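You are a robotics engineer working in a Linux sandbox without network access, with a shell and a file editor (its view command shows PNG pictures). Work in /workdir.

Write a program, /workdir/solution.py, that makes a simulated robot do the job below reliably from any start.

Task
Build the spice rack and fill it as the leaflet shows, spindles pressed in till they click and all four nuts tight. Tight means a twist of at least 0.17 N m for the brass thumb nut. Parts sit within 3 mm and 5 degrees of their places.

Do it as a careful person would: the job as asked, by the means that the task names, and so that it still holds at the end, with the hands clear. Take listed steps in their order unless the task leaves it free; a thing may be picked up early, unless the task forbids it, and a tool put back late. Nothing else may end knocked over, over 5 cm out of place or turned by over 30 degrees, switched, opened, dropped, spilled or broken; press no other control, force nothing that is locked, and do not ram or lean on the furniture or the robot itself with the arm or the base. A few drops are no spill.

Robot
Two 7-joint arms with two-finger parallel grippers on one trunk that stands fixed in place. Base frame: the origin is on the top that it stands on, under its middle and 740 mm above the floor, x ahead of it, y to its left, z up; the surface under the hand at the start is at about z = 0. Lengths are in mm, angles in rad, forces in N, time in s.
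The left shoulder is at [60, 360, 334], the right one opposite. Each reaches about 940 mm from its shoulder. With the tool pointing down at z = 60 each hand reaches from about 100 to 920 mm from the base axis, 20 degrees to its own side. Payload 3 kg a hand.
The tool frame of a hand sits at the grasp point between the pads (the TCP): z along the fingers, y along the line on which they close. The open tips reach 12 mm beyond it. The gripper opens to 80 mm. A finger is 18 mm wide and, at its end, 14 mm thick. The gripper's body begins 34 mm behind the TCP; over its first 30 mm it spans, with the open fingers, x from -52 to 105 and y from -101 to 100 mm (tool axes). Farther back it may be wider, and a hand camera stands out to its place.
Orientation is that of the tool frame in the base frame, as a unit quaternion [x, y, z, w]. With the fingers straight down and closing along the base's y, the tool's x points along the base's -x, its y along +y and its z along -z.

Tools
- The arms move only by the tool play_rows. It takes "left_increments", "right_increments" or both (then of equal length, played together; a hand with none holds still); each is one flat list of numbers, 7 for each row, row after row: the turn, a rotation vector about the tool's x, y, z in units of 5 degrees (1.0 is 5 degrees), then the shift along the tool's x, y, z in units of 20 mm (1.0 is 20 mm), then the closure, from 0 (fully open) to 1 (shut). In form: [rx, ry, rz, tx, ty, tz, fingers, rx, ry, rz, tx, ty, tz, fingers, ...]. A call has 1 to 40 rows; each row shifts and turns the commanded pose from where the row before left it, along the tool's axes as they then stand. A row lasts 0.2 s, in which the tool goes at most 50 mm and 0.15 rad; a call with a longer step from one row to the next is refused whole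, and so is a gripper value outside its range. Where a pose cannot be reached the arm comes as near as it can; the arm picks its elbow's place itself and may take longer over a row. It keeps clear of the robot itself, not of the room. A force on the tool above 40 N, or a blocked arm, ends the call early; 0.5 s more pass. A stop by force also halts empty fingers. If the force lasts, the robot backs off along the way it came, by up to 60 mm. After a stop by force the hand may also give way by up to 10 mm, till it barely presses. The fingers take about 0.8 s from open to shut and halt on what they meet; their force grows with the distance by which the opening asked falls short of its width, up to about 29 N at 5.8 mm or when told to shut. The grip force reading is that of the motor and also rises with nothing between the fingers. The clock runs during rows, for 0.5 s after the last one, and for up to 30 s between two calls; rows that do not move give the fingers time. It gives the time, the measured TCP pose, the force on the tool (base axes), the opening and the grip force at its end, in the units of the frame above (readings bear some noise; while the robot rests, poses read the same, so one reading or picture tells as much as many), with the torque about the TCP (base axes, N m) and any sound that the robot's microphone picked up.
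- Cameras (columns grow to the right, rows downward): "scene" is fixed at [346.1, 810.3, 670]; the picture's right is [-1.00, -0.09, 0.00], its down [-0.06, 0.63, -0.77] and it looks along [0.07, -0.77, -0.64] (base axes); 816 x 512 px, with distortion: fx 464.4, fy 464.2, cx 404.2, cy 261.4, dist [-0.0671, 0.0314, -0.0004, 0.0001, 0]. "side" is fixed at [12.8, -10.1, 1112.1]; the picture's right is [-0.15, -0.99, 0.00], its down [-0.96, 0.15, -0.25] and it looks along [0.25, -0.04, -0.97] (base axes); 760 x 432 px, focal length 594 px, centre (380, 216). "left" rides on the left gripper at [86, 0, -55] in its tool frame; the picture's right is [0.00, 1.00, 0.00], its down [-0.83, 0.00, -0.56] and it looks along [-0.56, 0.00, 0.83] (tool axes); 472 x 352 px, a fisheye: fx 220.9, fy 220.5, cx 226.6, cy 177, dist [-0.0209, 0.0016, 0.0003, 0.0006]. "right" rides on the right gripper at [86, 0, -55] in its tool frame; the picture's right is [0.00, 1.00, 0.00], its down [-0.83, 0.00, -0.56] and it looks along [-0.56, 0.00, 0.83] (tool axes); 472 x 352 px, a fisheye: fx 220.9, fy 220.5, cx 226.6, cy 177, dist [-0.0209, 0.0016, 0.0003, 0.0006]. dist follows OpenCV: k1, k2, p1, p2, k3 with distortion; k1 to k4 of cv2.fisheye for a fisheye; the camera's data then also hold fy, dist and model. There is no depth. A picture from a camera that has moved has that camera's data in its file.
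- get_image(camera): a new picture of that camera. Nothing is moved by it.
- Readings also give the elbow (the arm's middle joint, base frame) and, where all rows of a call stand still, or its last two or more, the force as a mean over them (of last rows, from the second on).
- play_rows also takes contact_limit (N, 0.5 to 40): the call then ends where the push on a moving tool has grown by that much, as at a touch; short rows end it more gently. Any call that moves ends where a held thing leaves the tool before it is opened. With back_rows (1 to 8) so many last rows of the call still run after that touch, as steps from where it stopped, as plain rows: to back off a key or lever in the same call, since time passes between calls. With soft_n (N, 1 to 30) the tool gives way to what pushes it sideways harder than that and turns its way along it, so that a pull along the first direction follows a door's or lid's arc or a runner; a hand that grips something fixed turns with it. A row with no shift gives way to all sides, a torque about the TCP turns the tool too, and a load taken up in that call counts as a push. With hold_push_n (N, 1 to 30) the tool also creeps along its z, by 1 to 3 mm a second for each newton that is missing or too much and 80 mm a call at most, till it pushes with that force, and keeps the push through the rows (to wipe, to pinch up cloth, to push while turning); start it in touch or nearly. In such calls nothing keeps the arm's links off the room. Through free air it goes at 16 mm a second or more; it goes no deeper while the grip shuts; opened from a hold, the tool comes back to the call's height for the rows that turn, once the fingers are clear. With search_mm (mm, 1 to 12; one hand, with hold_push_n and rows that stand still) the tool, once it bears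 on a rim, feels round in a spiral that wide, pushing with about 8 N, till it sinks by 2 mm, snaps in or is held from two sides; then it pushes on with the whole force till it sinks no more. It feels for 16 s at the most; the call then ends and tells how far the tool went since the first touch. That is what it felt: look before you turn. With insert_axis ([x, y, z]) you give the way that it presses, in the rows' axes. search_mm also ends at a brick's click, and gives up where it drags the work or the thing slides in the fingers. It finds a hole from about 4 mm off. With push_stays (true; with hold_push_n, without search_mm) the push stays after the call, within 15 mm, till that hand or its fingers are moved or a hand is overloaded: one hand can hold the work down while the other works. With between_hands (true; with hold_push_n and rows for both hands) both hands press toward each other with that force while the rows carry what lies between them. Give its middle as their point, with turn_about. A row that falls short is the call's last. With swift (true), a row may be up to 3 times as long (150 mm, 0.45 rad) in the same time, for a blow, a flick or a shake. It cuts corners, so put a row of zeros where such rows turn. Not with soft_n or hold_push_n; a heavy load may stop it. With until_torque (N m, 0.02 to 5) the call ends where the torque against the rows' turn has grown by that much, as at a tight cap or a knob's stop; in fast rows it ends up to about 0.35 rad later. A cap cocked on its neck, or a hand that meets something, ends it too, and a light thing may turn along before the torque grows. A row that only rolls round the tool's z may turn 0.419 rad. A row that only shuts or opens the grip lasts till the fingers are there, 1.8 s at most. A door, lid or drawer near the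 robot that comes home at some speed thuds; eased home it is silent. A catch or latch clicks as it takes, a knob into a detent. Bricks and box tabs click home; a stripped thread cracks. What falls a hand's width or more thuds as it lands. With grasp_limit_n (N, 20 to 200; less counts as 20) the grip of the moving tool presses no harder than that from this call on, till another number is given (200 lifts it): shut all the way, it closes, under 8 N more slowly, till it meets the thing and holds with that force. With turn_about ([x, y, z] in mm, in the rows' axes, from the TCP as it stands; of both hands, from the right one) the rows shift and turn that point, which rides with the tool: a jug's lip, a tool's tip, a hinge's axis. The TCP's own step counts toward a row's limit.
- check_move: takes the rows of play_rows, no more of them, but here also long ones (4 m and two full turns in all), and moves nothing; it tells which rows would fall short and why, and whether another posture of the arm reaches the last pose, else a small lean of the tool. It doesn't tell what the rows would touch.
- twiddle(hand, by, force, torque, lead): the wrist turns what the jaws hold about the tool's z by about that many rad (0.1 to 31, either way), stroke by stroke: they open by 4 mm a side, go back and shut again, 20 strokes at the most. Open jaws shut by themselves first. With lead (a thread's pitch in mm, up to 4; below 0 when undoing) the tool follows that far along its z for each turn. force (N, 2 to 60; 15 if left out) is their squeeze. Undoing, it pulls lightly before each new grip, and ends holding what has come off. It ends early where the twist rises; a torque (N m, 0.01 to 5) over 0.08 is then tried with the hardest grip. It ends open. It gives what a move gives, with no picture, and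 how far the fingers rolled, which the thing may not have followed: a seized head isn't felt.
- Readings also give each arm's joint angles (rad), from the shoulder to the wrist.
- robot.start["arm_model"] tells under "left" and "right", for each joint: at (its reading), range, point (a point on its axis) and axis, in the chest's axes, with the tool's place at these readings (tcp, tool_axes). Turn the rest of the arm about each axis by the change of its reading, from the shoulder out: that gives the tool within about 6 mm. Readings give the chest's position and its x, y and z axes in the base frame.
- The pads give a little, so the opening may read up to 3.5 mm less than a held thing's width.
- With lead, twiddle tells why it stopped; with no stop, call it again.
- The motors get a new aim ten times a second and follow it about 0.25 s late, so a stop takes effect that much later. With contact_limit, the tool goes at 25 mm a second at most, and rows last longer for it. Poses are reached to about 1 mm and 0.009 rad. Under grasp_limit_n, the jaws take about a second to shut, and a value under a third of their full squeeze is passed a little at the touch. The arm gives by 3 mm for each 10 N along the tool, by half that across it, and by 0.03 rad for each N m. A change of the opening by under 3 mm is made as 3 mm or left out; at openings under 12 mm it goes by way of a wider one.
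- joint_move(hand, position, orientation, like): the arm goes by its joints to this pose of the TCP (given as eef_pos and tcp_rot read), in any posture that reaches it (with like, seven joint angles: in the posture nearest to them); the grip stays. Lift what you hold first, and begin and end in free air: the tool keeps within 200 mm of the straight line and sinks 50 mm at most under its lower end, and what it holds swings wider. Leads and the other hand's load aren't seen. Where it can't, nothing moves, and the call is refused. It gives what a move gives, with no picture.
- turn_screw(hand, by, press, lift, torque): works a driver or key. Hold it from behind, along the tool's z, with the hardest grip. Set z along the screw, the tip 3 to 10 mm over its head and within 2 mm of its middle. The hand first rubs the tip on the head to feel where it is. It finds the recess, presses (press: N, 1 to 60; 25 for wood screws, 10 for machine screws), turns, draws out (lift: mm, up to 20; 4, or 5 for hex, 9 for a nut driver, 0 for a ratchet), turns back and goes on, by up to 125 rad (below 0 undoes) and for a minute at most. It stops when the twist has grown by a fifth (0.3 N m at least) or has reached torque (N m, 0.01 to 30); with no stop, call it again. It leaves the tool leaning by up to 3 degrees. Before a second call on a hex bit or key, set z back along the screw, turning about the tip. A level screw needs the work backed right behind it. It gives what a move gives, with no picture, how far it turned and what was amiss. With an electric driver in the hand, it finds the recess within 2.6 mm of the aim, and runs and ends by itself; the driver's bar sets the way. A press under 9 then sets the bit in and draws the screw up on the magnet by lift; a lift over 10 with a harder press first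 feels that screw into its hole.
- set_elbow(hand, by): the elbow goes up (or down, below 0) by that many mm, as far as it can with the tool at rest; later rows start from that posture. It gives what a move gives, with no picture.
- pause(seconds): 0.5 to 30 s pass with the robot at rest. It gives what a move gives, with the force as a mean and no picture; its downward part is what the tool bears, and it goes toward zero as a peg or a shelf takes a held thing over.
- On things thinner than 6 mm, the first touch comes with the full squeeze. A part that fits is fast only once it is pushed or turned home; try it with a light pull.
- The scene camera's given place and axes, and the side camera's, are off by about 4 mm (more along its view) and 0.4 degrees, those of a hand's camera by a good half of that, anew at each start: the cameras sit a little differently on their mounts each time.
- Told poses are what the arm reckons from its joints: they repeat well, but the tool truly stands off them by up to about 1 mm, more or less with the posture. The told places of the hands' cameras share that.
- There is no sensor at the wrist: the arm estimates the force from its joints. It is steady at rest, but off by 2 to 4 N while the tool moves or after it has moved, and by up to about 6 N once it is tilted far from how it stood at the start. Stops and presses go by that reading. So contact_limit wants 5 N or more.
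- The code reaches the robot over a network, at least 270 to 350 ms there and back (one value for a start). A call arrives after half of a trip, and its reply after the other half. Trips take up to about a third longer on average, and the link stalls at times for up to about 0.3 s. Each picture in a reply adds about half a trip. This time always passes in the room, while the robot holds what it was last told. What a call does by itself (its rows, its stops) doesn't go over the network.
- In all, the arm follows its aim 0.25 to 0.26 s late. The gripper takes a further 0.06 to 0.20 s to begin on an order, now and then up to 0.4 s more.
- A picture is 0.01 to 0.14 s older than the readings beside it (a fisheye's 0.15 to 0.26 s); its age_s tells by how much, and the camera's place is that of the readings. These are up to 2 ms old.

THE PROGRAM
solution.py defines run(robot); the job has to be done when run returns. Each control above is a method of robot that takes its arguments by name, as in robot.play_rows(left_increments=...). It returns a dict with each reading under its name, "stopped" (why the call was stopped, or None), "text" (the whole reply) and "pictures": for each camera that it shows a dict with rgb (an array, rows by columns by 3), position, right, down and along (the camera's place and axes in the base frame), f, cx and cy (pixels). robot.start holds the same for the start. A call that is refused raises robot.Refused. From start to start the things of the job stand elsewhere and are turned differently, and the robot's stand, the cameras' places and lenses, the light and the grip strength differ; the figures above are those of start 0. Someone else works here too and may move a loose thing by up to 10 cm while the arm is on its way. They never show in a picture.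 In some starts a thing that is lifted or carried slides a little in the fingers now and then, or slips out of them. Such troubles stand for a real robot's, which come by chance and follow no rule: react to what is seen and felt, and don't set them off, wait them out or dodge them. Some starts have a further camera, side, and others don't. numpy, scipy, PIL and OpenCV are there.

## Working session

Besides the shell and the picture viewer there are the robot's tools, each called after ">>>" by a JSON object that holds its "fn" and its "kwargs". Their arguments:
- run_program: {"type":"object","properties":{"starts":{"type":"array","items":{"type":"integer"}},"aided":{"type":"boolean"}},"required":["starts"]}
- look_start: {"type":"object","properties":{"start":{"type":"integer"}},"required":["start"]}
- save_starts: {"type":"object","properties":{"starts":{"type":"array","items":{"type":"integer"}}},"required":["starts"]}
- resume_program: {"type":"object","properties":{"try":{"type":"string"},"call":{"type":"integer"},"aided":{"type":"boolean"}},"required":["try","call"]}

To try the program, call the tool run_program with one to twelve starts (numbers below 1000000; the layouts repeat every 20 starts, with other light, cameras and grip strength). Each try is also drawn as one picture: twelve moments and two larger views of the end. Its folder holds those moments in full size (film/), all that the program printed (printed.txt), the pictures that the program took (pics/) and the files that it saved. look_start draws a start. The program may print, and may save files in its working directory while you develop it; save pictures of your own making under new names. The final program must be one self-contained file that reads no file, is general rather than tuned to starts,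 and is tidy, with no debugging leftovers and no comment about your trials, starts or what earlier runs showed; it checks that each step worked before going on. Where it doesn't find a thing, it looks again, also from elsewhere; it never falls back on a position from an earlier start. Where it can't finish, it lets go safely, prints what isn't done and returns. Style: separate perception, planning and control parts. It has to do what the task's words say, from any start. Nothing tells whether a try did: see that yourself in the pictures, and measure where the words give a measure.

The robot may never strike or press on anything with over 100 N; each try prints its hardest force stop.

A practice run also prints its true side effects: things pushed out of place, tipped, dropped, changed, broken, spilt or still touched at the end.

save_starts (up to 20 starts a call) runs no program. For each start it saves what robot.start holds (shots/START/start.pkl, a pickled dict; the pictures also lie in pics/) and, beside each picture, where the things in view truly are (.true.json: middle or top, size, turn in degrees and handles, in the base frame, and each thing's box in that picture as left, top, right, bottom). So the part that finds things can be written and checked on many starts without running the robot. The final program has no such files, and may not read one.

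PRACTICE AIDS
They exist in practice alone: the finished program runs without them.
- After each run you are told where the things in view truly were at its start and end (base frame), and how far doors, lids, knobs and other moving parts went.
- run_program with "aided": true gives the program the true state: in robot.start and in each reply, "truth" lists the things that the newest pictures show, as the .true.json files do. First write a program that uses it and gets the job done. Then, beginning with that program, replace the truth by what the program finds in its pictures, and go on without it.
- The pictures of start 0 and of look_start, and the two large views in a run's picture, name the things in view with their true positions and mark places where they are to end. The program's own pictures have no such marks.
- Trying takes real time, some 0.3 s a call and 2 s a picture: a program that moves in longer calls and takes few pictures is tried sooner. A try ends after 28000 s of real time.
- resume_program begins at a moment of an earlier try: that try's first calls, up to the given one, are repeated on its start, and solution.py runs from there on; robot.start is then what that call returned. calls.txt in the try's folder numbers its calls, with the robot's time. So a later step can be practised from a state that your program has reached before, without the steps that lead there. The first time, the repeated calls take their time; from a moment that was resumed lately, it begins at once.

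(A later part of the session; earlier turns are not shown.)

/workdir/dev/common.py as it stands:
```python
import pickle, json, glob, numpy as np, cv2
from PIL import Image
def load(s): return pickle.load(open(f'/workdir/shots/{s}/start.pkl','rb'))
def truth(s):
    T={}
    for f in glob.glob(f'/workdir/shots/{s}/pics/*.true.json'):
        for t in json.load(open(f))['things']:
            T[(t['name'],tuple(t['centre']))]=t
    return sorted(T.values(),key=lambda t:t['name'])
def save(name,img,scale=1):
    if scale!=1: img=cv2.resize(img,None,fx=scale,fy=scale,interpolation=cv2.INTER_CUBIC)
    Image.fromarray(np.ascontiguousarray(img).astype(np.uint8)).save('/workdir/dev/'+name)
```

View /workdir/dev/m0.png

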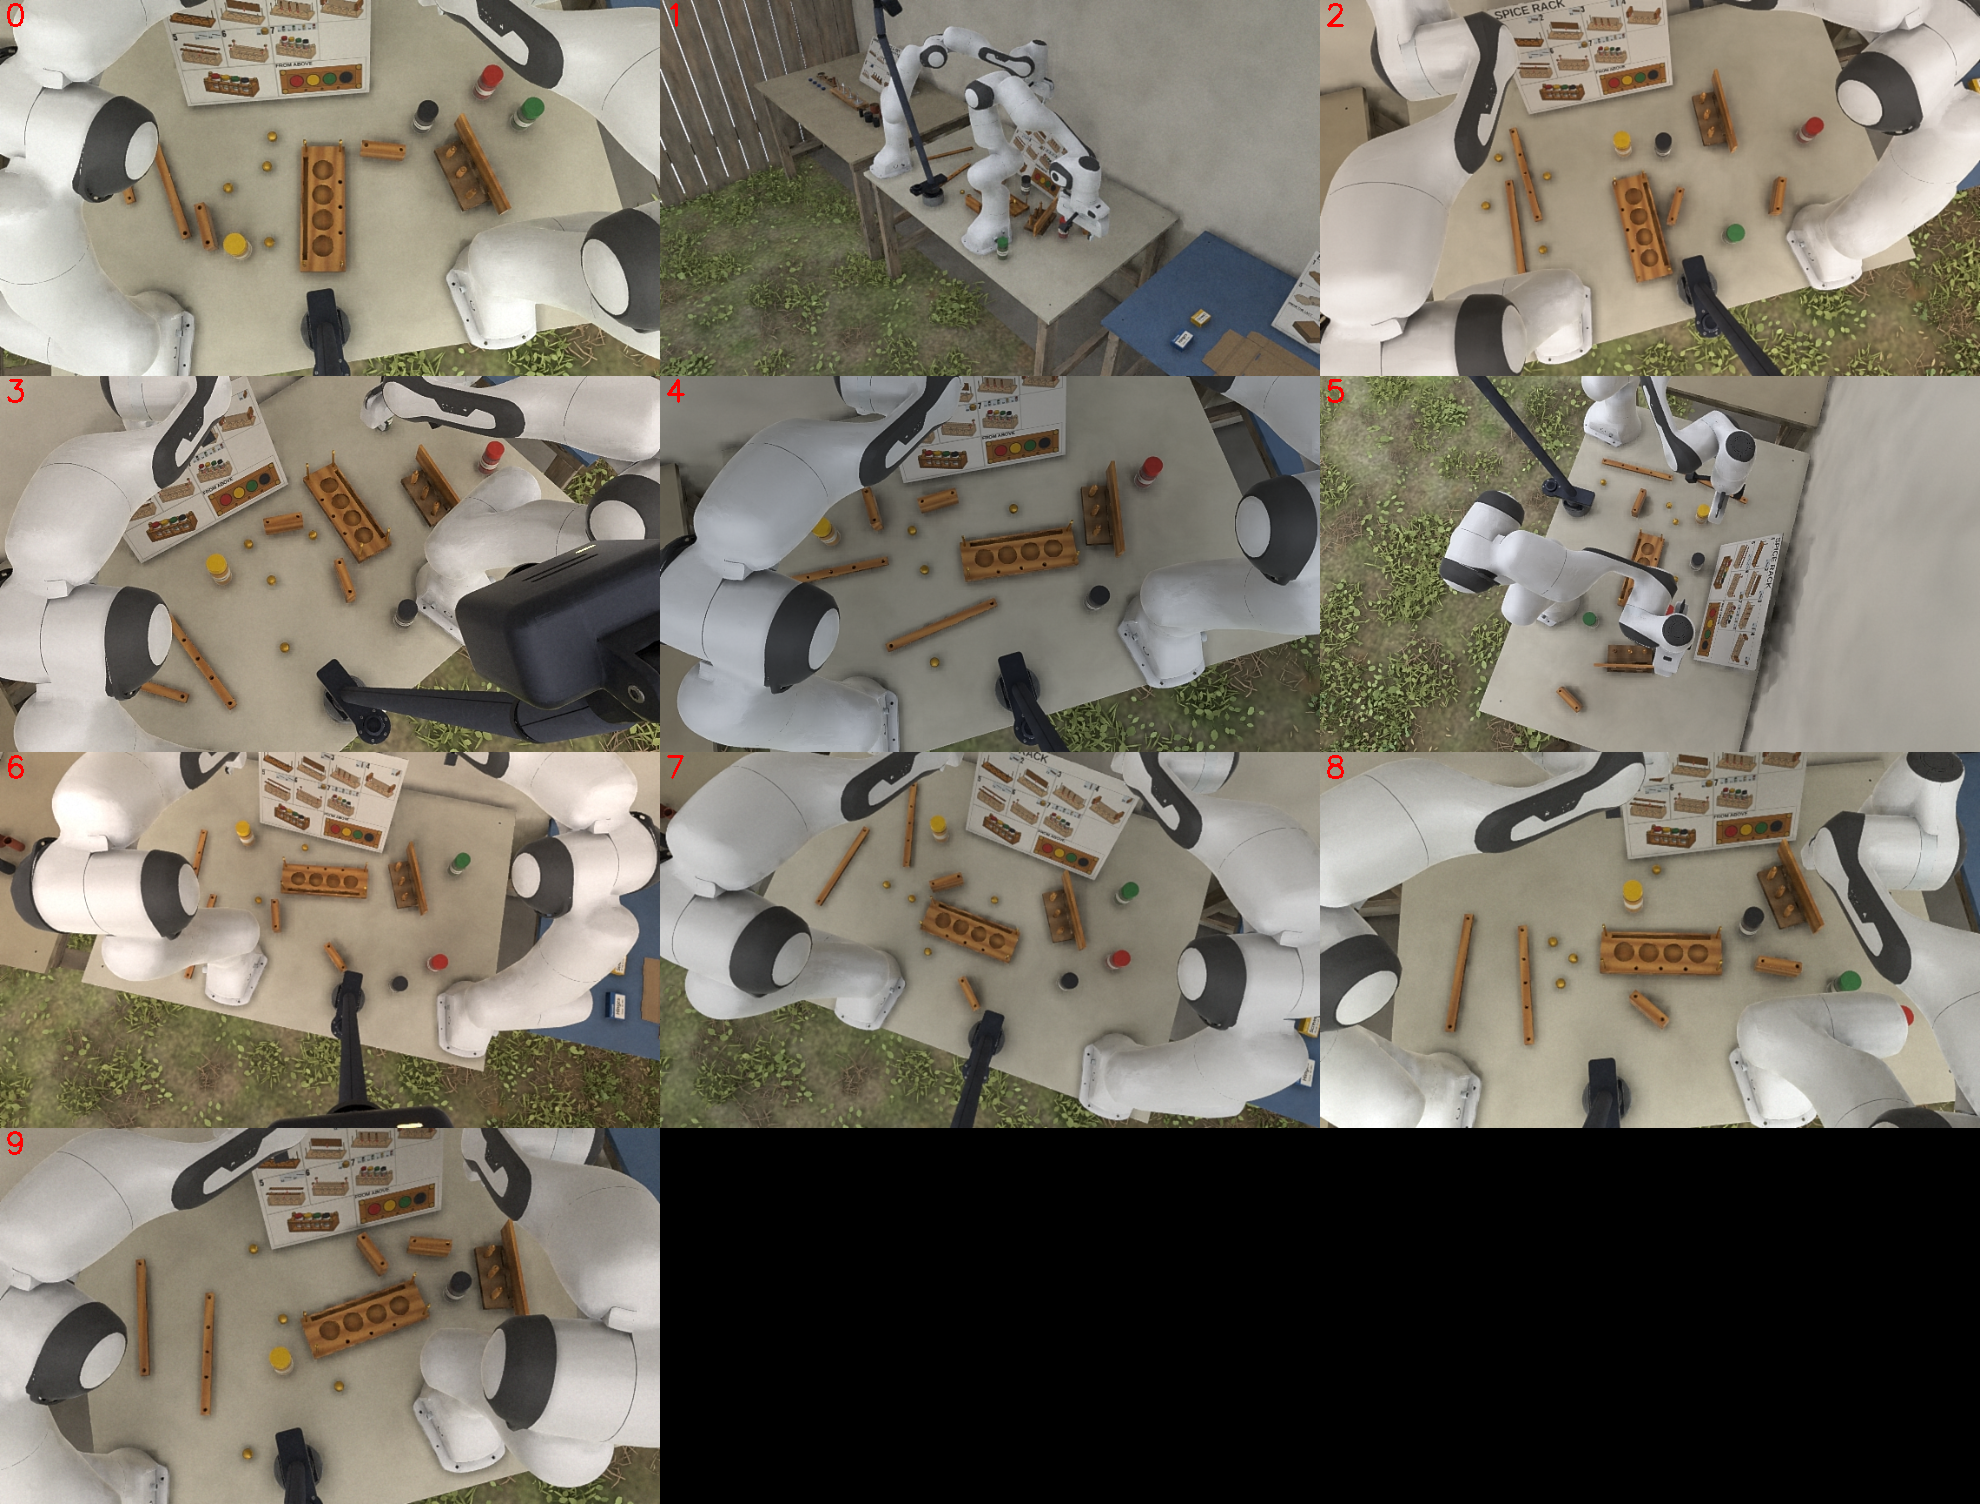

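View /workdir/dev/m1.png

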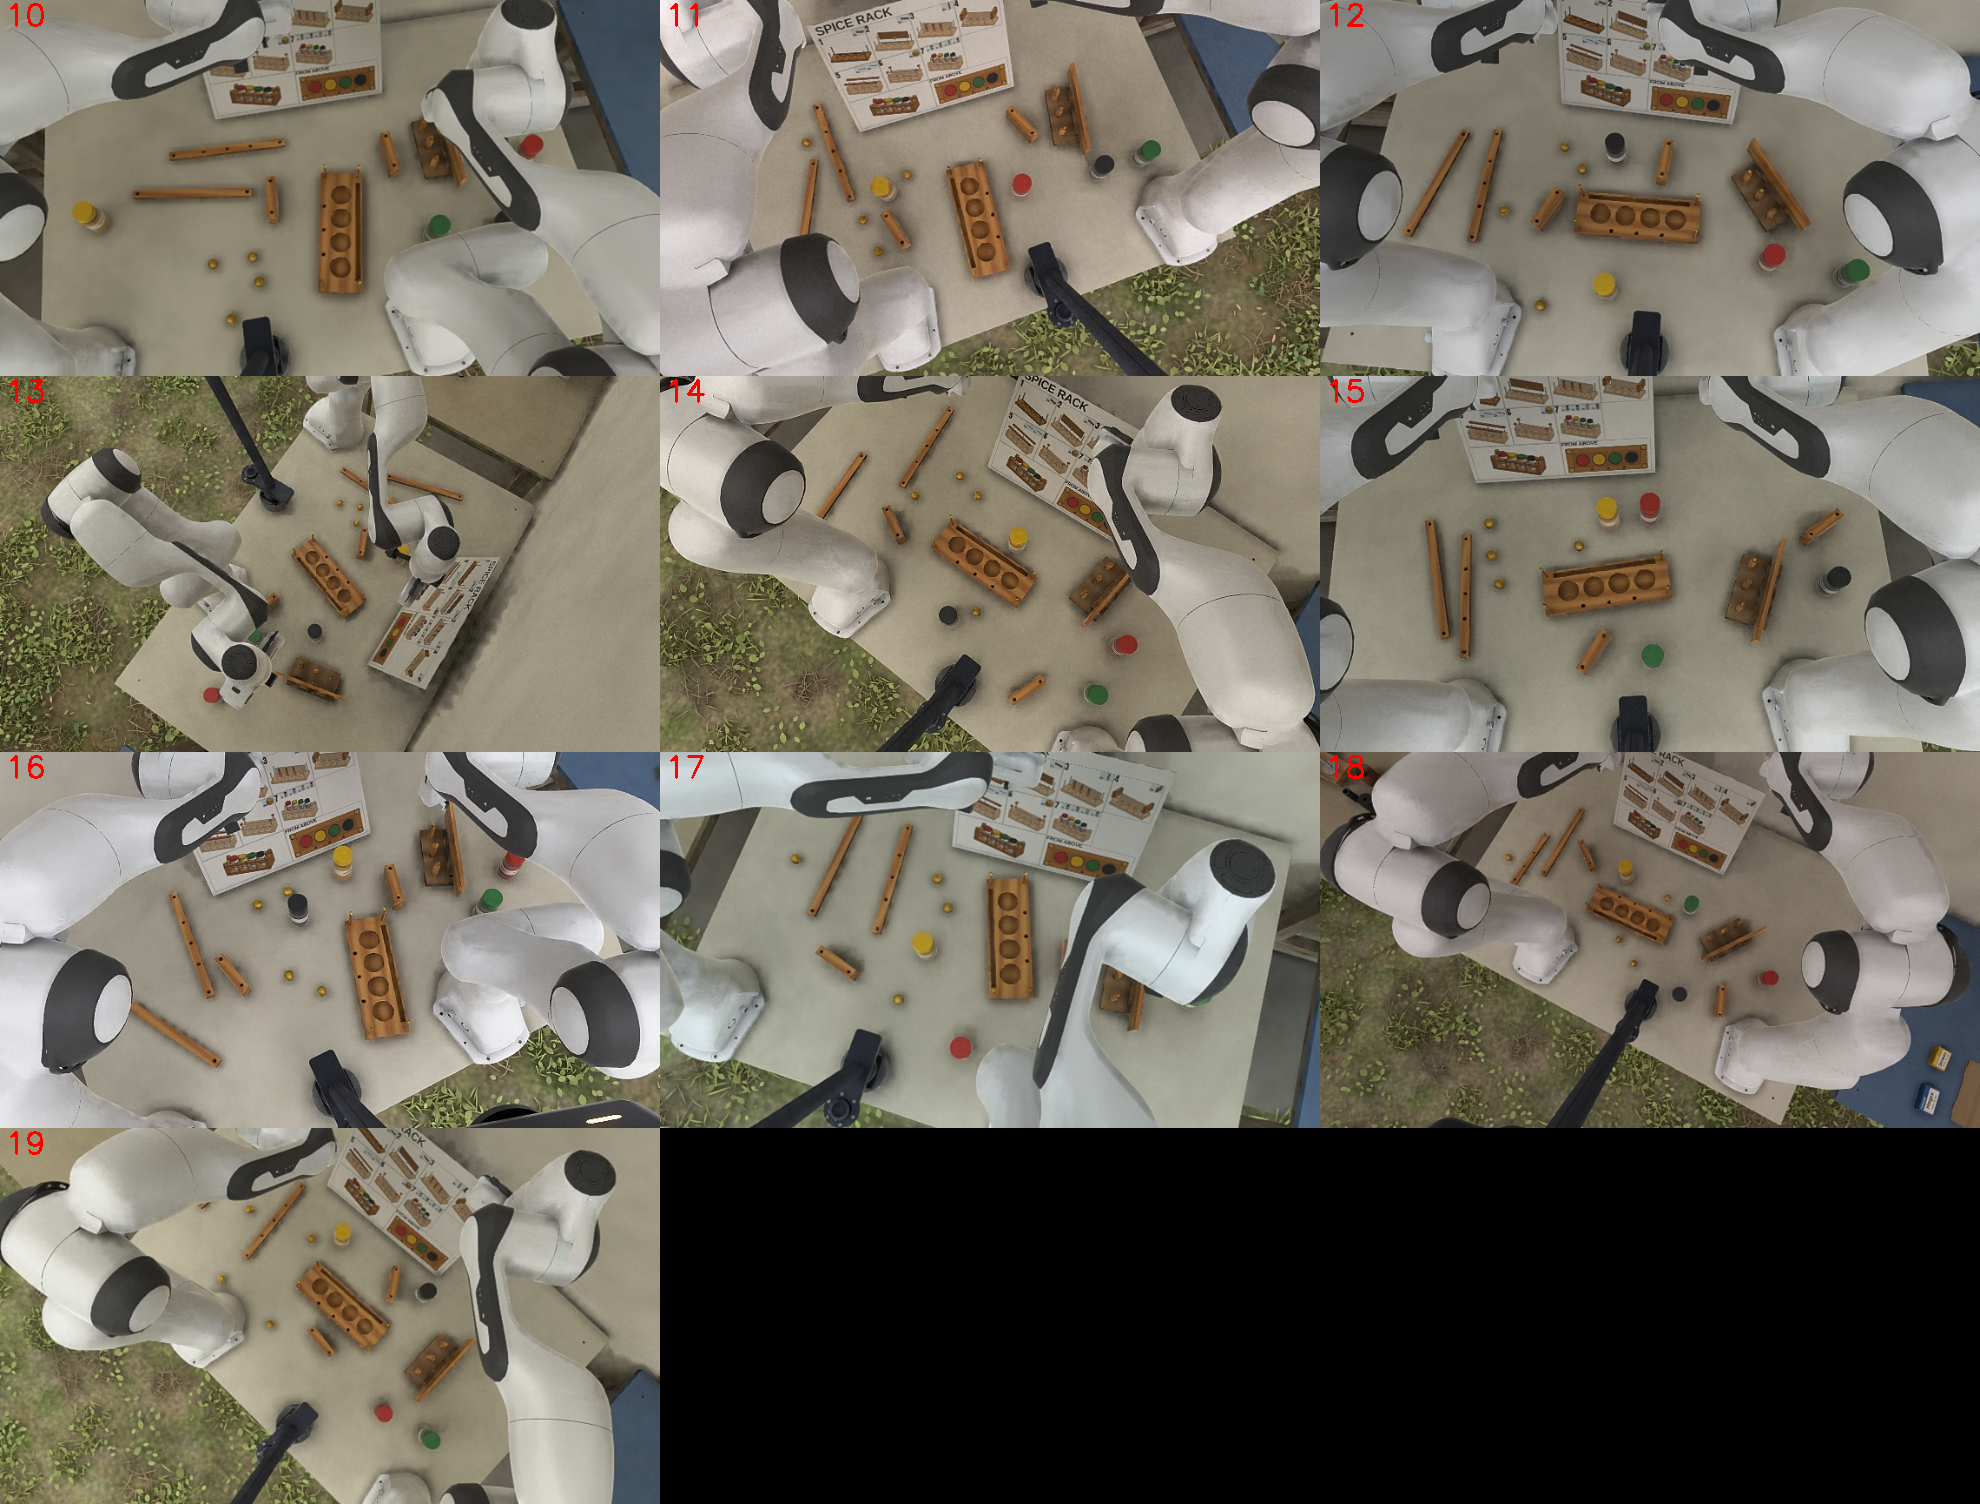

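```bash
cd /workdir/dev; python3 -c "
from common import *
for s in range(20):
    T=truth(s)
    ab={'rack shelf board':'SH','end board':'E','bored rail':'BR','grooved rail':'GR','back board':'BB','paprika jar':'R','turmeric jar':'Y','oregano jar':'G','pepper jar':'K','gallery spindle':'s','brass thumb nut':'n'}
    print(s,' '.join(ab.get(t['name'],t['name'])+'(%d,%d%s)'%(t['centre'][0],t['centre'][1],',%d'%t['yaw'] if ab.get(t['name']) in('SH','E','BR','GR','BB') else '') for t in T if t['name']!='gallery spindle'))
S=set()
for s in range(20):
    for t in truth(s): S.add((t['name'],tuple(t['size']),tuple(t['foot_top_z']),t['tilt'],tuple(t.keys())))
for x in sorted(S): print(x)
"
```

```text
0 BB(288,-383,14) BR(462,412,-168) n(365,78) n(433,57) n(195,93) E(244,220,98) E(356,-181,-16) GR(365,300,14) G(385,-507) R(472,-438) K(412,-283) SH(252,-32,-9) Y(189,154)
1 BB(257,-465,18) BR(179,85,11) n(135,-96) n(345,-48) n(134,-48) E(97,-175,-1) E(365,-592,-43) GR(294,257,-17) G(-21,-488) R(257,-568) K(352,-251) SH(236,-206,-90) Y(336,-113)
2 BB(434,-198,-3) BR(409,372,5) n(193,365) n(347,492) n(386,315) E(214,-2,59) E(173,-273,63) GR(262,425,-2) G(104,-123) R(321,-406) K(379,-11) SH(186,98,-180) Y(409,93)
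3 BB(257,-522,-12) BR(282,204,1) n(445,-51) n(332,-39) n(179,35) E(428,-149,153) E(216,-172,70) GR(335,351,36) G(511,-554) R(234,-676) K(60,-222) SH(365,-299,172) Y(415,47)
4 BB(337,-347,-14) BR(386,352,86) n(435,139) n(330,133) n(110,164) E(509,217,92) E(485,57,1) GR(190,126,-83) G(120,-505) R(404,-457) K(143,-231) SH(304,-96,-97) Y(474,335)
5 BB(365,-500,16) BR(169,200,2) n(326,96) n(368,42) n(64,112) E(219,65,-4) E(211,-658,65) GR(463,222,-10) G(196,-395) R(435,-293) K(483,-92) SH(304,-175,91) Y(454,82)
6 BB(406,-136,22) BR(305,568,4) n(160,416) n(136,546) n(452,236) E(202,270,106) E(112,61,-44) GR(95,490,178) G(478,-257) R(156,-236) K(70,-135) SH(351,147,98) Y(440,425)
7 BB(414,-118,30) BR(526,432,16) n(172,240) n(321,427) n(381,107) E(380,255,-144) E(98,85,-44) GR(334,575,170) G(509,-246) R(318,-274) K(215,-160) SH(269,144,-92) Y(521,327)
8 BB(428,-478,12) BR(268,168,2) n(315,58) n(359,104) n(259,89) E(177,-103,133) E(247,-399,165) GR(310,317,172) G(185,-528) R(102,-617) K(348,-350) SH(307,-143,-97) Y(437,-91)
9 BB(297,-568,-10) BR(291,142,-12) n(145,-123) n(509,-7) n(55,98) E(420,-272,-71) E(407,-405,160) GR(410,270,174) G(91,-507) R(122,-681) K(289,-430) SH(279,-217,-84) Y(221,-16)
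10 BB(407,-490,0) BR(492,29,-92) n(162,-7) n(219,1) n(220,90) E(339,-61,-95) E(401,-347,92) GR(394,120,81) G(198,-406) R(344,-657) K(184,-547) SH(244,-202,169) Y(361,336)
11 BB(358,-224,-12) BR(475,397,3) n(194,364) n(522,456) n(281,377) E(226,303,103) E(374,-78,112) GR(345,503,-23) G(193,-337) R(221,-19) K(197,-218) SH(187,107,-6) Y(327,298)
12 BB(379,-265,33) BR(340,399,-2) n(395,180) n(78,229) n(281,344) E(285,238,-117) E(420,-11,-97) GR(337,510,-17) G(193,-418) R(211,-249) K(433,103) SH(288,40,-90) Y(121,91)
13 BB(451,-464,12) BR(275,209,-4) n(270,131) n(289,73) n(202,106) E(345,13,-159) E(193,-333,-17) GR(418,316,-166) G(228,-431) R(222,-640) K(376,-323) SH(310,-142,162) Y(473,41)
14 BB(415,-176,-6) BR(461,464,8) n(326,397) n(174,70) n(430,260) E(224,382,151) E(95,-144,-111) GR(201,575,-173) G(184,-276) R(320,-268) K(121,112) SH(287,133,-88) Y(381,93)
15 BB(274,-297,-21) BR(314,359,1) n(331,285) n(475,312) n(399,305) E(168,78,-126) E(415,-437,33) GR(355,424,-170) G(149,-43) R(472,-56) K(286,-437) SH(314,48,-85) Y(467,37)
16 BB(377,-499,-24) BR(446,154,-2) n(468,-101) n(276,-17) n(210,-67) E(325,95,104) E(359,-327,76) GR(280,271,-148) G(214,-490) R(283,-600) K(393,-98) SH(189,-192,163) Y(458,-242)
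17 BB(354,-504,5) BR(421,97,-176) n(157,-13) n(395,331) n(449,-3) E(190,137,162) E(344,-344,-79) GR(415,237,-3) G(352,-619) R(99,-182) K(448,-374) SH(364,-205,19) Y(282,-37)
18 BB(297,-168,-37) BR(228,563,-3) n(232,629) n(106,81) n(352,83) E(353,388,142) E(123,-214,-71) GR(367,494,0) G(349,2) R(249,-309) K(81,-89) SH(243,167,93) Y(359,240)
19 BB(387,-190,0) BR(367,444,-173) n(341,519) n(143,432) n(406,328) E(211,104,172) E(466,71,122) GR(383,625,178) G(226,-280) R(191,-145) K(505,-10) SH(324,129,-88) Y(463,265)
('back board', (226.0, 9.0, 60.0), (16.0, 76.0), 0, ('name', 'centre', 'size', 'yaw', 'tilt', 'foot_top_z'))
('back board', (226.0, 9.0, 60.0), (16.0, 76.0), 0, ('name', 'centre', 'size', 'yaw', 'tilt', 'foot_top_z', 'box'))
('bored rail', (276.0, 20.0, 10.0), (0.0, 10.0), 0, ('name', 'centre', 'size', 'yaw', 'tilt', 'foot_top_z'))
('bored rail', (276.0, 20.0, 10.0), (0.0, 10.0), 0, ('name', 'centre', 'size', 'yaw', 'tilt', 'foot_top_z', 'box'))
('brass thumb nut', (22.0, 22.0, 17.0), (0.0, 17.0), 0, ('name', 'centre', 'size', 'yaw', 'tilt', 'foot_top_z'))
('brass thumb nut', (22.0, 22.0, 17.0), (0.0, 17.0), 0, ('name', 'centre', 'size', 'yaw', 'tilt', 'foot_top_z', 'box'))
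('end board', (22.0, 96.0, 50.0), (0.0, 50.0), 0, ('name', 'centre', 'size', 'yaw', 'tilt', 'foot_top_z'))
('end board', (22.0, 96.0, 50.0), (0.0, 50.0), 0, ('name', 'centre', 'size', 'yaw', 'tilt', 'foot_top_z', 'box'))
('gallery spindle', (14.0, 14.0, 68.0), (6.0, 74.0), 0, ('name', 'centre', 'size', 'yaw', 'tilt', 'foot_top_z'))
('gallery spindle', (14.0, 14.0, 68.0), (6.0, 74.0), 0, ('name', 'centre', 'size', 'yaw', 'tilt', 'foot_top_z', 'box'))
('grooved rail', (276.0, 20.0, 10.0), (0.0, 10.0), 0, ('name', 'centre', 'size', 'yaw', 'tilt', 'foot_top_z'))
('grooved rail', (276.0, 20.0, 10.0), (0.0, 10.0), 0, ('name', 'centre', 'size', 'yaw', 'tilt', 'foot_top_z', 'box'))
('oregano jar', (44.0, 44.0, 92.0), (0.0, 92.0), 0, ('name', 'centre', 'size', 'yaw', 'tilt', 'foot_top_z'))
('oregano jar', (44.0, 44.0, 92.0), (0.0, 92.0), 0, ('name', 'centre', 'size', 'yaw', 'tilt', 'foot_top_z', 'box'))
('paprika jar', (44.0, 44.0, 92.0), (0.0, 92.0), 0, ('name', 'centre', 'size', 'yaw', 'tilt', 'foot_top_z'))
('paprika jar', (44.0, 44.0, 92.0), (0.0, 92.0), 0, ('name', 'centre', 'size', 'yaw', 'tilt', 'foot_top_z', 'box'))
('pepper jar', (44.0, 44.0, 92.0), (0.0, 92.0), 0, ('name', 'centre', 'size', 'yaw', 'tilt', 'foot_top_z'))
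('pepper jar', (44.0, 44.0, 92.0), (0.0, 92.0), 0, ('name', 'centre', 'size', 'yaw', 'tilt', 'foot_top_z', 'box'))
('rack shelf board', (276.0, 96.0, 89.0), (0.0, 89.0), 0, ('name', 'centre', 'size', 'yaw', 'tilt', 'foot_top_z'))
('rack shelf board', (276.0, 96.0, 89.0), (0.0, 89.0), 0, ('name', 'centre', 'size', 'yaw', 'tilt', 'foot_top_z', 'box'))
('turmeric jar', (44.0, 44.0, 92.0), (0.0, 92.0), 0, ('name', 'centre', 'size', 'yaw', 'tilt', 'foot_top_z'))
('turmeric jar', (44.0, 44.0, 92.0), (0.0, 92.0), 0, ('name', 'centre', 'size', 'yaw', 'tilt', 'foot_top_z', 'box'))
```

```bash
cd /workdir; cat > dev/lib0.py <<'E'
import numpy as np, time, pickle
from scipy.spatial.transform import Rotation as Rot
def down(yaw):
    c,s=np.cos(yaw),np.sin(yaw)
    return np.array([[-c,-s,0],[-s,c,0],[0,0,-1.]])
class Arm:
    def __init__(s,robot,name,S):
        s.r=robot; s.n=name; s.S=S; s.g=0.
    @property
    def p(s): return np.array(s.S['last'][s.n+'_eef_pos'])
    @property
    def R(s): return Rot.from_quat(s.S['last'][s.n+'_tcp_rot']).as_matrix()
    def rows(s,p,R,step=45,ang=0.14):
        p0,R0=s.p,s.R
        rv=Rot.from_matrix(R0.T@R).as_rotvec()
        n=int(max(1,np.ceil(np.linalg.norm(p-p0)/step),np.ceil(np.linalg.norm(rv)/ang)))
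        out=[];Rc=R0
        for i in range(n):
            out.append(list(rv/n/np.radians(5))+list(Rc.T@(p-p0)/n/20)+[s.g])
            Rc=Rc@Rot.from_rotvec(rv/n).as_matrix()
        return out
    def play(s,rows,**k):
        t=time.time()
        r=s.r.play_rows(**{s.n+'_increments':[float(x) for row in rows for x in row]},**k)
        s.S['last']=r
        print('play',s.n,len(rows),k,'t=%.1f'%r['time'],r[s.n+'_eef_pos'],r[s.n+'_ft_force'],r[s.n+'_opening'],r['stopped'],list(r.get('pictures',{})),'real %.1f'%(time.time()-t))
        return r
    def go(s,p,R=None,step=45,**k):
        p=np.array(p,float); R=s.R if R is None else R
        r=s.play(s.rows(p,R,step),**k)
        print('   err',np.round(s.p-p,2),np.round(Rot.from_matrix(R.T@s.R).as_rotvec(),4))
        return r
    def grip(s,g,**k):
        s.g=g; return s.play([[0]*6+[g]],**k)
    def look(s):
        t=time.time(); r=s.r.get_image(camera=s.n); print('look',list(r['pictures']),'real %.1f'%(time.time()-t)); return r
E
cat dev/lib0.py > solution.py; cat >> solution.py <<'E'
def run(robot):
    S={'last':robot.start}
    L,R=Arm(robot,'left',S),Arm(robot,'right',S)
    print(robot.start.get('truth'))
    r=L.go([696,44,400]); print(r['text']); print(r.keys())
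    L.go([450,350,400],down(0))
    r=L.look(); print(r['text']); print(r.keys())
    R.go([340,-32,300],down(0)); R.look()
    y=np.radians(-9)
    R.go([252,-32,140],down(y)); R.look()
    R.go([340,-46,130],down(y)); R.look()
    R.go([160,-17,130],down(y)); R.look()
    R.go([252,-32,130],down(y+np.pi/2)); R.look()
    R.go([277,-336,200],down(0)); R.look()
    R.go([277,-336,120],down(np.radians(14-90))); R.look()
    R.go([277,-336,120],down(np.radians(14))); R.look()
    R.go([356,-181,140],down(np.radians(-16))); R.go([356,-181,80]); R.look()
    R.go([356,-181,200])
    L.go([462,412,100],down(np.radians(12))); L.look()
    L.go([462,412,40],down(np.radians(12+90))); L.look()
    L.go([462,412,200])
    L.go([365,78,200],down(0)); L.go([365,78,70],down(0)); L.look()
E
```

```text
(no output)
```

>>> {"fn": "run_program", "kwargs": {"starts": [0], "aided": true}}

```text
start 0: the program ran to its end; ended at 47 s after 31 calls; force stops 0; side effects: none; picture: runs/002_start0/film.png
truly, at the start (base frame, mm): rack shelf board middle [252.0, -32.0, 45.0], turned -9.0 degrees; end board middle [244.0, 220.0, 25.0], turned 98.0 degrees; end board middle [356.0, -181.0, 25.0], turned -16.0 degrees; bored rail middle [462.0, 412.0, 5.0], turned -168.0 degrees; grooved rail middle [365.0, 300.0, 5.0], turned 14.0 degrees; back board middle [288.0, -383.0, 46.0], turned 14.0 degrees; paprika jar middle [472.0, -438.0, 46.0], turned -28.0 degrees; turmeric jar middle [189.0, 154.0, 46.0], turned 121.0 degrees; oregano jar middle [385.0, -507.0, 46.0], turned 46.0 degrees; pepper jar middle [412.0, -283.0, 46.0], turned -167.0 degrees; gallery spindle middle [228.0, -348.0, 40.0], turned -76.0 degrees; gallery spindle middle [277.0, -336.0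, 40.0], turned -76.0 degrees; gallery spindle middle [326.0, -325.0, 40.0], turned -76.0 degrees; brass thumb nut middle [365.0, 78.0, 9.0], turned 70.0 degrees; brass thumb nut middle [433.0, 57.0, 9.0], turned -80.0 degrees; brass thumb nut middle [195.0, 93.0, 9.0], turned 92.0 degrees
truly, at the end (base frame, mm): rack shelf board middle [252.0, -32.0, 45.0], turned -9.0 degrees; end board middle [244.0, 220.0, 25.0], turned 98.0 degrees; end board middle [356.0, -181.0, 25.0], turned -16.0 degrees; bored rail middle [462.0, 412.0, 5.0], turned -168.0 degrees; grooved rail middle [365.0, 300.0, 5.0], turned 14.0 degrees; back board middle [288.0, -383.0, 46.0], turned 14.0 degrees; paprika jar middle [472.0, -438.0, 46.0], turned -28.0 degrees; turmeric jar middle [189.0, 154.0, 46.0], turned 121.0 degrees; oregano jar middle [385.0, -507.0, 46.0], turned 46.0 degrees; pepper jar middle [412.0, -283.0, 46.0], turned -167.0 degrees; gallery spindle middle [228.0, -348.0, 40.0], turned -76.0 degrees; gallery spindle middle [277.0, -336.0, 40.0], turned -76.0 degrees; gallery spindle middle [326.0, -325.0, 40.0], turned -76.0 degrees; brass thumb nut middle [365.0, 78.0, 9.0], turned 70.0 degrees; brass thumb nut middle [433.0, 57.0, 9.0], turned -80.0 degrees; brass thumb nut middle [195.0, 93.0, 9.0], turned 92.0 degrees
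['left'] real 0.6
taken
dict_keys(['stopped', 'text', 'taken', 'truth', 'pictures'])
play right 8 {} t=8.3 [340.4, -32.8, 300.5] [0.2, 0.0, -0.6] 80.0 None [] real 0.8
   err [ 0.4 -0.8  0.5] [ 0.     0.    -0.002]
look ['right'] real 0.9
play right 5 {} t=10.7 [252.2, -31.9, 139.6] [-0.6, 1.1, -0.7] 80.0 None [] real 0.6
   err [ 0.2  0.1 -0.4] [0.     0.     0.0011]
look ['right'] real 0.6
play right 2 {} t=13.1 [338.8, -44.7, 129.7] [-1.4, -0.9, -1.0] 80.0 None [] real 0.5
   err [-1.2  1.3 -0.3] [0.0002 0.002  0.0011]
look ['right'] real 0.5
play right 5 {} t=15.6 [160.1, -17.3, 130.4] [1.8, 0.4, -1.5] 80.0 None [] real 0.9
   err [ 0.1 -0.3  0.4] [0.     0.     0.0031]
look ['right'] real 0.6
play right 12 {} t=19.3 [252.4, -32.0, 130.2] [-0.7, 1.6, -0.5] 80.0 None [] real 0.9
   err [0.4 0.  0.2] [-0.0002 -0.0028 -0.0042]
look ['right'] real 0.8
play right 11 {} t=22.6 [268.0, -216.1, 173.2] [-0.4, -0.2, -1.6] 80.0 None [] real 0.8
   err [ -9.  119.9 -26.8] [ 0.0041  0.     -0.553 ]
look ['right'] real 0.6
play right 14 {} t=24.8 [270.2, -220.0, 172.4] [0.2, 2.3, -1.2] 80.0 None [] real 0.6
   err [ -6.8 116.   52.4] [ 0.0075  0.0058 -1.8091]
look ['right'] real 0.8
play right 3 {} t=26.3 [271.3, -223.0, 170.8] [0.1, 2.4, -0.8] 80.0 None [] real 0.3
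   err [ -5.7 113.   50.8] [ 0.001   0.0082 -0.2281]
look ['right'] real 0.6
play right 6 {} t=28.2 [304.4, -206.1, 158.4] [-0.9, -1.0, 0.1] 80.0 None [] real 0.5
   err [-51.6 -25.1  18.4] [ 0.0048  0.0054 -0.4575]
play right 3 {} t=30.4 [355.9, -181.1, 80.2] [0.2, 0.5, -0.8] 80.0 None [] real 0.6
   err [-0.1 -0.1  0.2] [ 0.    -0.    -0.002]
look ['right'] real 1.0
play right 3 {} t=32.3 [356.3, -181.2, 200.6] [0.3, 0.2, -1.4] 80.0 None [] real 0.4
   err [ 0.3 -0.2  0.6] [ 0.0005 -0.006   0.    ]
play left 7 {} t=35.3 [462.0, 413.0, 100.1] [0.8, -0.1, 0.9] 80.0 None [] real 0.8
   err [0.  1.  0.1] [0.     0.     0.0012]
look ['left'] real 0.5
play left 12 {} t=39.0 [462.3, 411.5, 40.1] [0.9, -1.0, 0.8] 80.0 None [] real 1.2
   err [ 0.3 -0.5  0.1] [ 0.0025  0.0031 -0.0059]
look ['left'] real 0.5
play left 4 {} t=41.9 [462.9, 411.6, 199.9] [1.5, -0.5, 0.8] 80.0 None [] real 0.6
   err [ 0.9 -0.4 -0.1] [-0.      0.      0.0044]
play left 13 {} t=45.3 [364.2, 77.2, 199.5] [0.3, -0.2, 0.9] 80.0 None [] real 1.2
   err [-0.8 -0.8 -0.5] [-0.004  0.     0.006]
play left 3 {} t=46.7 [365.3, 78.3, 70.0] [1.6, -0.6, 0.8] 80.0 None [] real 0.5
   err [0.3 0.3 0. ] [-0.002 -0.002 -0.006]
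look ['left'] real 0.6
```

```bash
cd /workdir/runs/002_start0; ls . pics film; head -c 5000 printed.txt | tail -c 2800; cat calls.txt | head -20
```

```text
.:
calls.txt
film
film.png
pics
printed.txt
solution.py

film:
00_0s.png
01_8s.png
02_13s.png
03_13s.png
04_19s.png
05_25s.png
06_30s.png
07_36s.png
08_42s.png
09_42s.png
10_47s.png
11_47s.png

pics:
000_left.json
000_left.png
000_right.json
000_right.png
000_scene.json
000_scene.png
000_side.json
000_side.png
003_left.json
003_left.png
006_right.json
006_right.png
008_right.json
008_right.png
010_right.json
010_right.png
013_right.json
013_right.png
016_right.json
016_right.png
018_right.json
018_right.png
021_right.json
021_right.png
023_right.json
023_right.png
027_right.json
027_right.png
030_left.json
030_left.png
033_left.json
033_left.png
038_left.json
038_left.png
: [0.0, 17.0]}]
play left 3 {} t=1.3 [696.0, 44.3, 399.4] [0.2, -0.7, 0.7] 80.0 None [] real 0.4
   err [ 0.   0.3 -0.6] [0. 0. 0.]
time: 1.3
left_eef_pos: [696.0, 44.3, 399.4]
left_tcp_rot: [-0.001, 1.0, 0.0, 0.0]
left_ft_force: [0.2, -0.7, 0.7]
left_ft_torque: [-0.04, 0.08, -0.13]
left_opening: 80.0
left_grip_force: 0.0
left_joint angles: [0.435, 0.534, 0.038, 1.141, -0.021, 1.468, 0.471]
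left_elbow: [269.1, 259.1, 564.0]
right_eef_pos: [488.3, -323.0, 348.1]
right_tcp_rot: [-0.001, 1.0, 0.0, 0.0]
right_ft_force: [-0.1, 0.0, -0.2]
right_ft_torque: [-0.02, -0.02, 0.03]
right_opening: 80.0
right_grip_force: 0.2
right_joint angles: [-0.003, -0.37, 0.082, 2.417, 0.033, 1.094, 0.058]
right_elbow: [22.0, -353.0, 658.0]
left joints allow a turn about the tool's z of: [4.363, -1.745]
chest position: [0.0, 0.1, 334.2]
chest axes: [[1.0, 0.0, -0.0001], [0.0, 1.0, 0.0], [0.0001, 0.0, 1.0]]
dict_keys(['stopped', 'text', 'time', 'left_eef_pos', 'left_tcp_rot', 'left_ft_force', 'left_ft_torque', 'left_opening', 'left_grip_force', 'left_joint angles', 'left_elbow', 'right_eef_pos', 'right_tcp_rot', 'right_ft_force', 'right_ft_torque', 'right_opening', 'right_grip_force', 'right_joint angles', 'right_elbow', "left joints allow a turn about the tool's z of", 'chest position', 'chest axes', 'truth', 'pictures'])
play left 9 {} t=4.7 [451.2, 348.7, 400.8] [1.4, -0.8, 0.6] 80.0 None [] real 0.9
   err [ 1.2 -1.3  0.8] [ 0.     0.002 -0.002]
look ['left'] real 0.6
taken
dict_keys(['stopped', 'text', 'taken', 'truth', 'pictures'])
play right 8 {} t=8.3 [340.4, -32.8, 300.5] [0.2, 0.0, -0.6] 80.0 None [] real 0.8
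   err [ 0.4 -0.8  0.5] [ 0.     0.    -0.002]
look ['right'] real 0.9
play right 5 {} t=10.7 [252.2, -31.9, 139.6] [-0.6, 1.1, -0.7] 80.0 None [] real 0.6
   err [ 0.2  0.1 -0.4] [0.     0.     0.0011]
look ['right'] real 0.6
play right 2 {} t=13.1 [338.8, -44.7, 129.7] [-1.4, -0.9, -1.0] 80.0 None [] real 0.5
   err [-1.2  1.3 -0.3] [0.0002 0.002  0.0011]
look ['right'] real 0.5
play right 5 {} t=15.6 [160.1, -17.3, 130.4] [1.8, 0.4, -1.5] 80.0 None [] real 0.9
   err [ 0.1 -0.3  0.4] [0.     0.     0.0031]
look ['right'] real 0.6
play right 12 {} t=19.3 [252.4, -32.0, 130.2] [-0.7, 1.6, -0.5] 80.0 None [] real 0.9
   err [0.4 0.  0.2] [-0.0002 -0.0028 -0.0042]
look ['right'] real 0.8
play right 11 {} t=22.6 [268.0, -216.1, 173.2] [-0.4, -0.2, -1.6] 80.0 None [] real 0.8
   err [ -9.  119.9 -26.8] [ 0.0041  0.     -0.553 ]
look ['right'] real 0.6
play right 14 {} t=24.8 [270.2, -220.0, 172.4] [0.2, 2.3, -1.2] 80.0 None [] real 0.6
   err [ -6.8 116.   52.4] [ 0.0075  0.0058 -1.8091]
look ['right'] real 0.8
play right 3 {} t=26.3 [271.3, -223.0, 170.8] [0.1, 2.4, -0.8] 80.0 None [] real 0.3
   err [ -5.7 113.   50.8] [ 0.001   0.0082 -0.2281]
look ['right'] rea1 1.3 s play_rows
2 4.7 s play_rows
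3 5.0 s get_image
4 8.3 s play_rows
5 8.6 s get_image
6 10.7 s play_rows
7 11.0 s get_image
8 13.1 s play_rows
9 13.4 s get_image
10 15.6 s play_rows
11 15.9 s get_image
12 19.3 s play_rows
13 19.6 s get_image
14 22.6 s play_rows
15 22.9 s get_image
16 24.8 s play_rows
17 25.1 s get_image
18 26.3 s play_rows
19 26.6 s get_image
20 28.2 s play_rows
```

```bash
cd /workdir/dev; cat >> common.py <<'E'
import os
def pic(run,n):
    f=sorted(glob.glob(f'/workdir/runs/{run}*/pics/{n:03d}_*.png'))[0] if isinstance(n,int) else glob.glob(f'/workdir/runs/{run}*/pics/{n}.png')[0]
    d=json.load(open(f[:-4]+'.json')); d={k:(np.array(v) if isinstance(v,list) else v) for k,v in d.items()}
    d['rgb']=np.array(Image.open(f).convert('RGB')); return d
def sheet(name,ims,cols=2,scale=2,labels=None):
    ims=[cv2.resize(i,None,fx=scale,fy=scale,interpolation=cv2.INTER_CUBIC) for i in ims]
    if labels:
        for i,l in zip(ims,labels): cv2.putText(i,str(l),(3,18),0,0.6,(255,0,255),2)
    H=max(i.shape[0] for i in ims);W=max(i.shape[1] for i in ims)
    ims=[np.pad(i,((0,H-i.shape[0]),(0,W-i.shape[1]),(0,0))) for i in ims]
    while len(ims)%cols: ims.append(ims[0]*0)
    save(name,np.vstack([np.hstack(ims[i:i+cols]) for i in range(0,len(ims),cols)]))
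E
python3 -c "
from common import *
n=[8,10,13,16]
sheet('a.png',[pic('002',i)['rgb'] for i in n],labels=n)
n=[27,30,33,38]
sheet('b.png',[pic('002',i)['rgb'] for i in n],labels=n)
"
```

```text
(no output)
```

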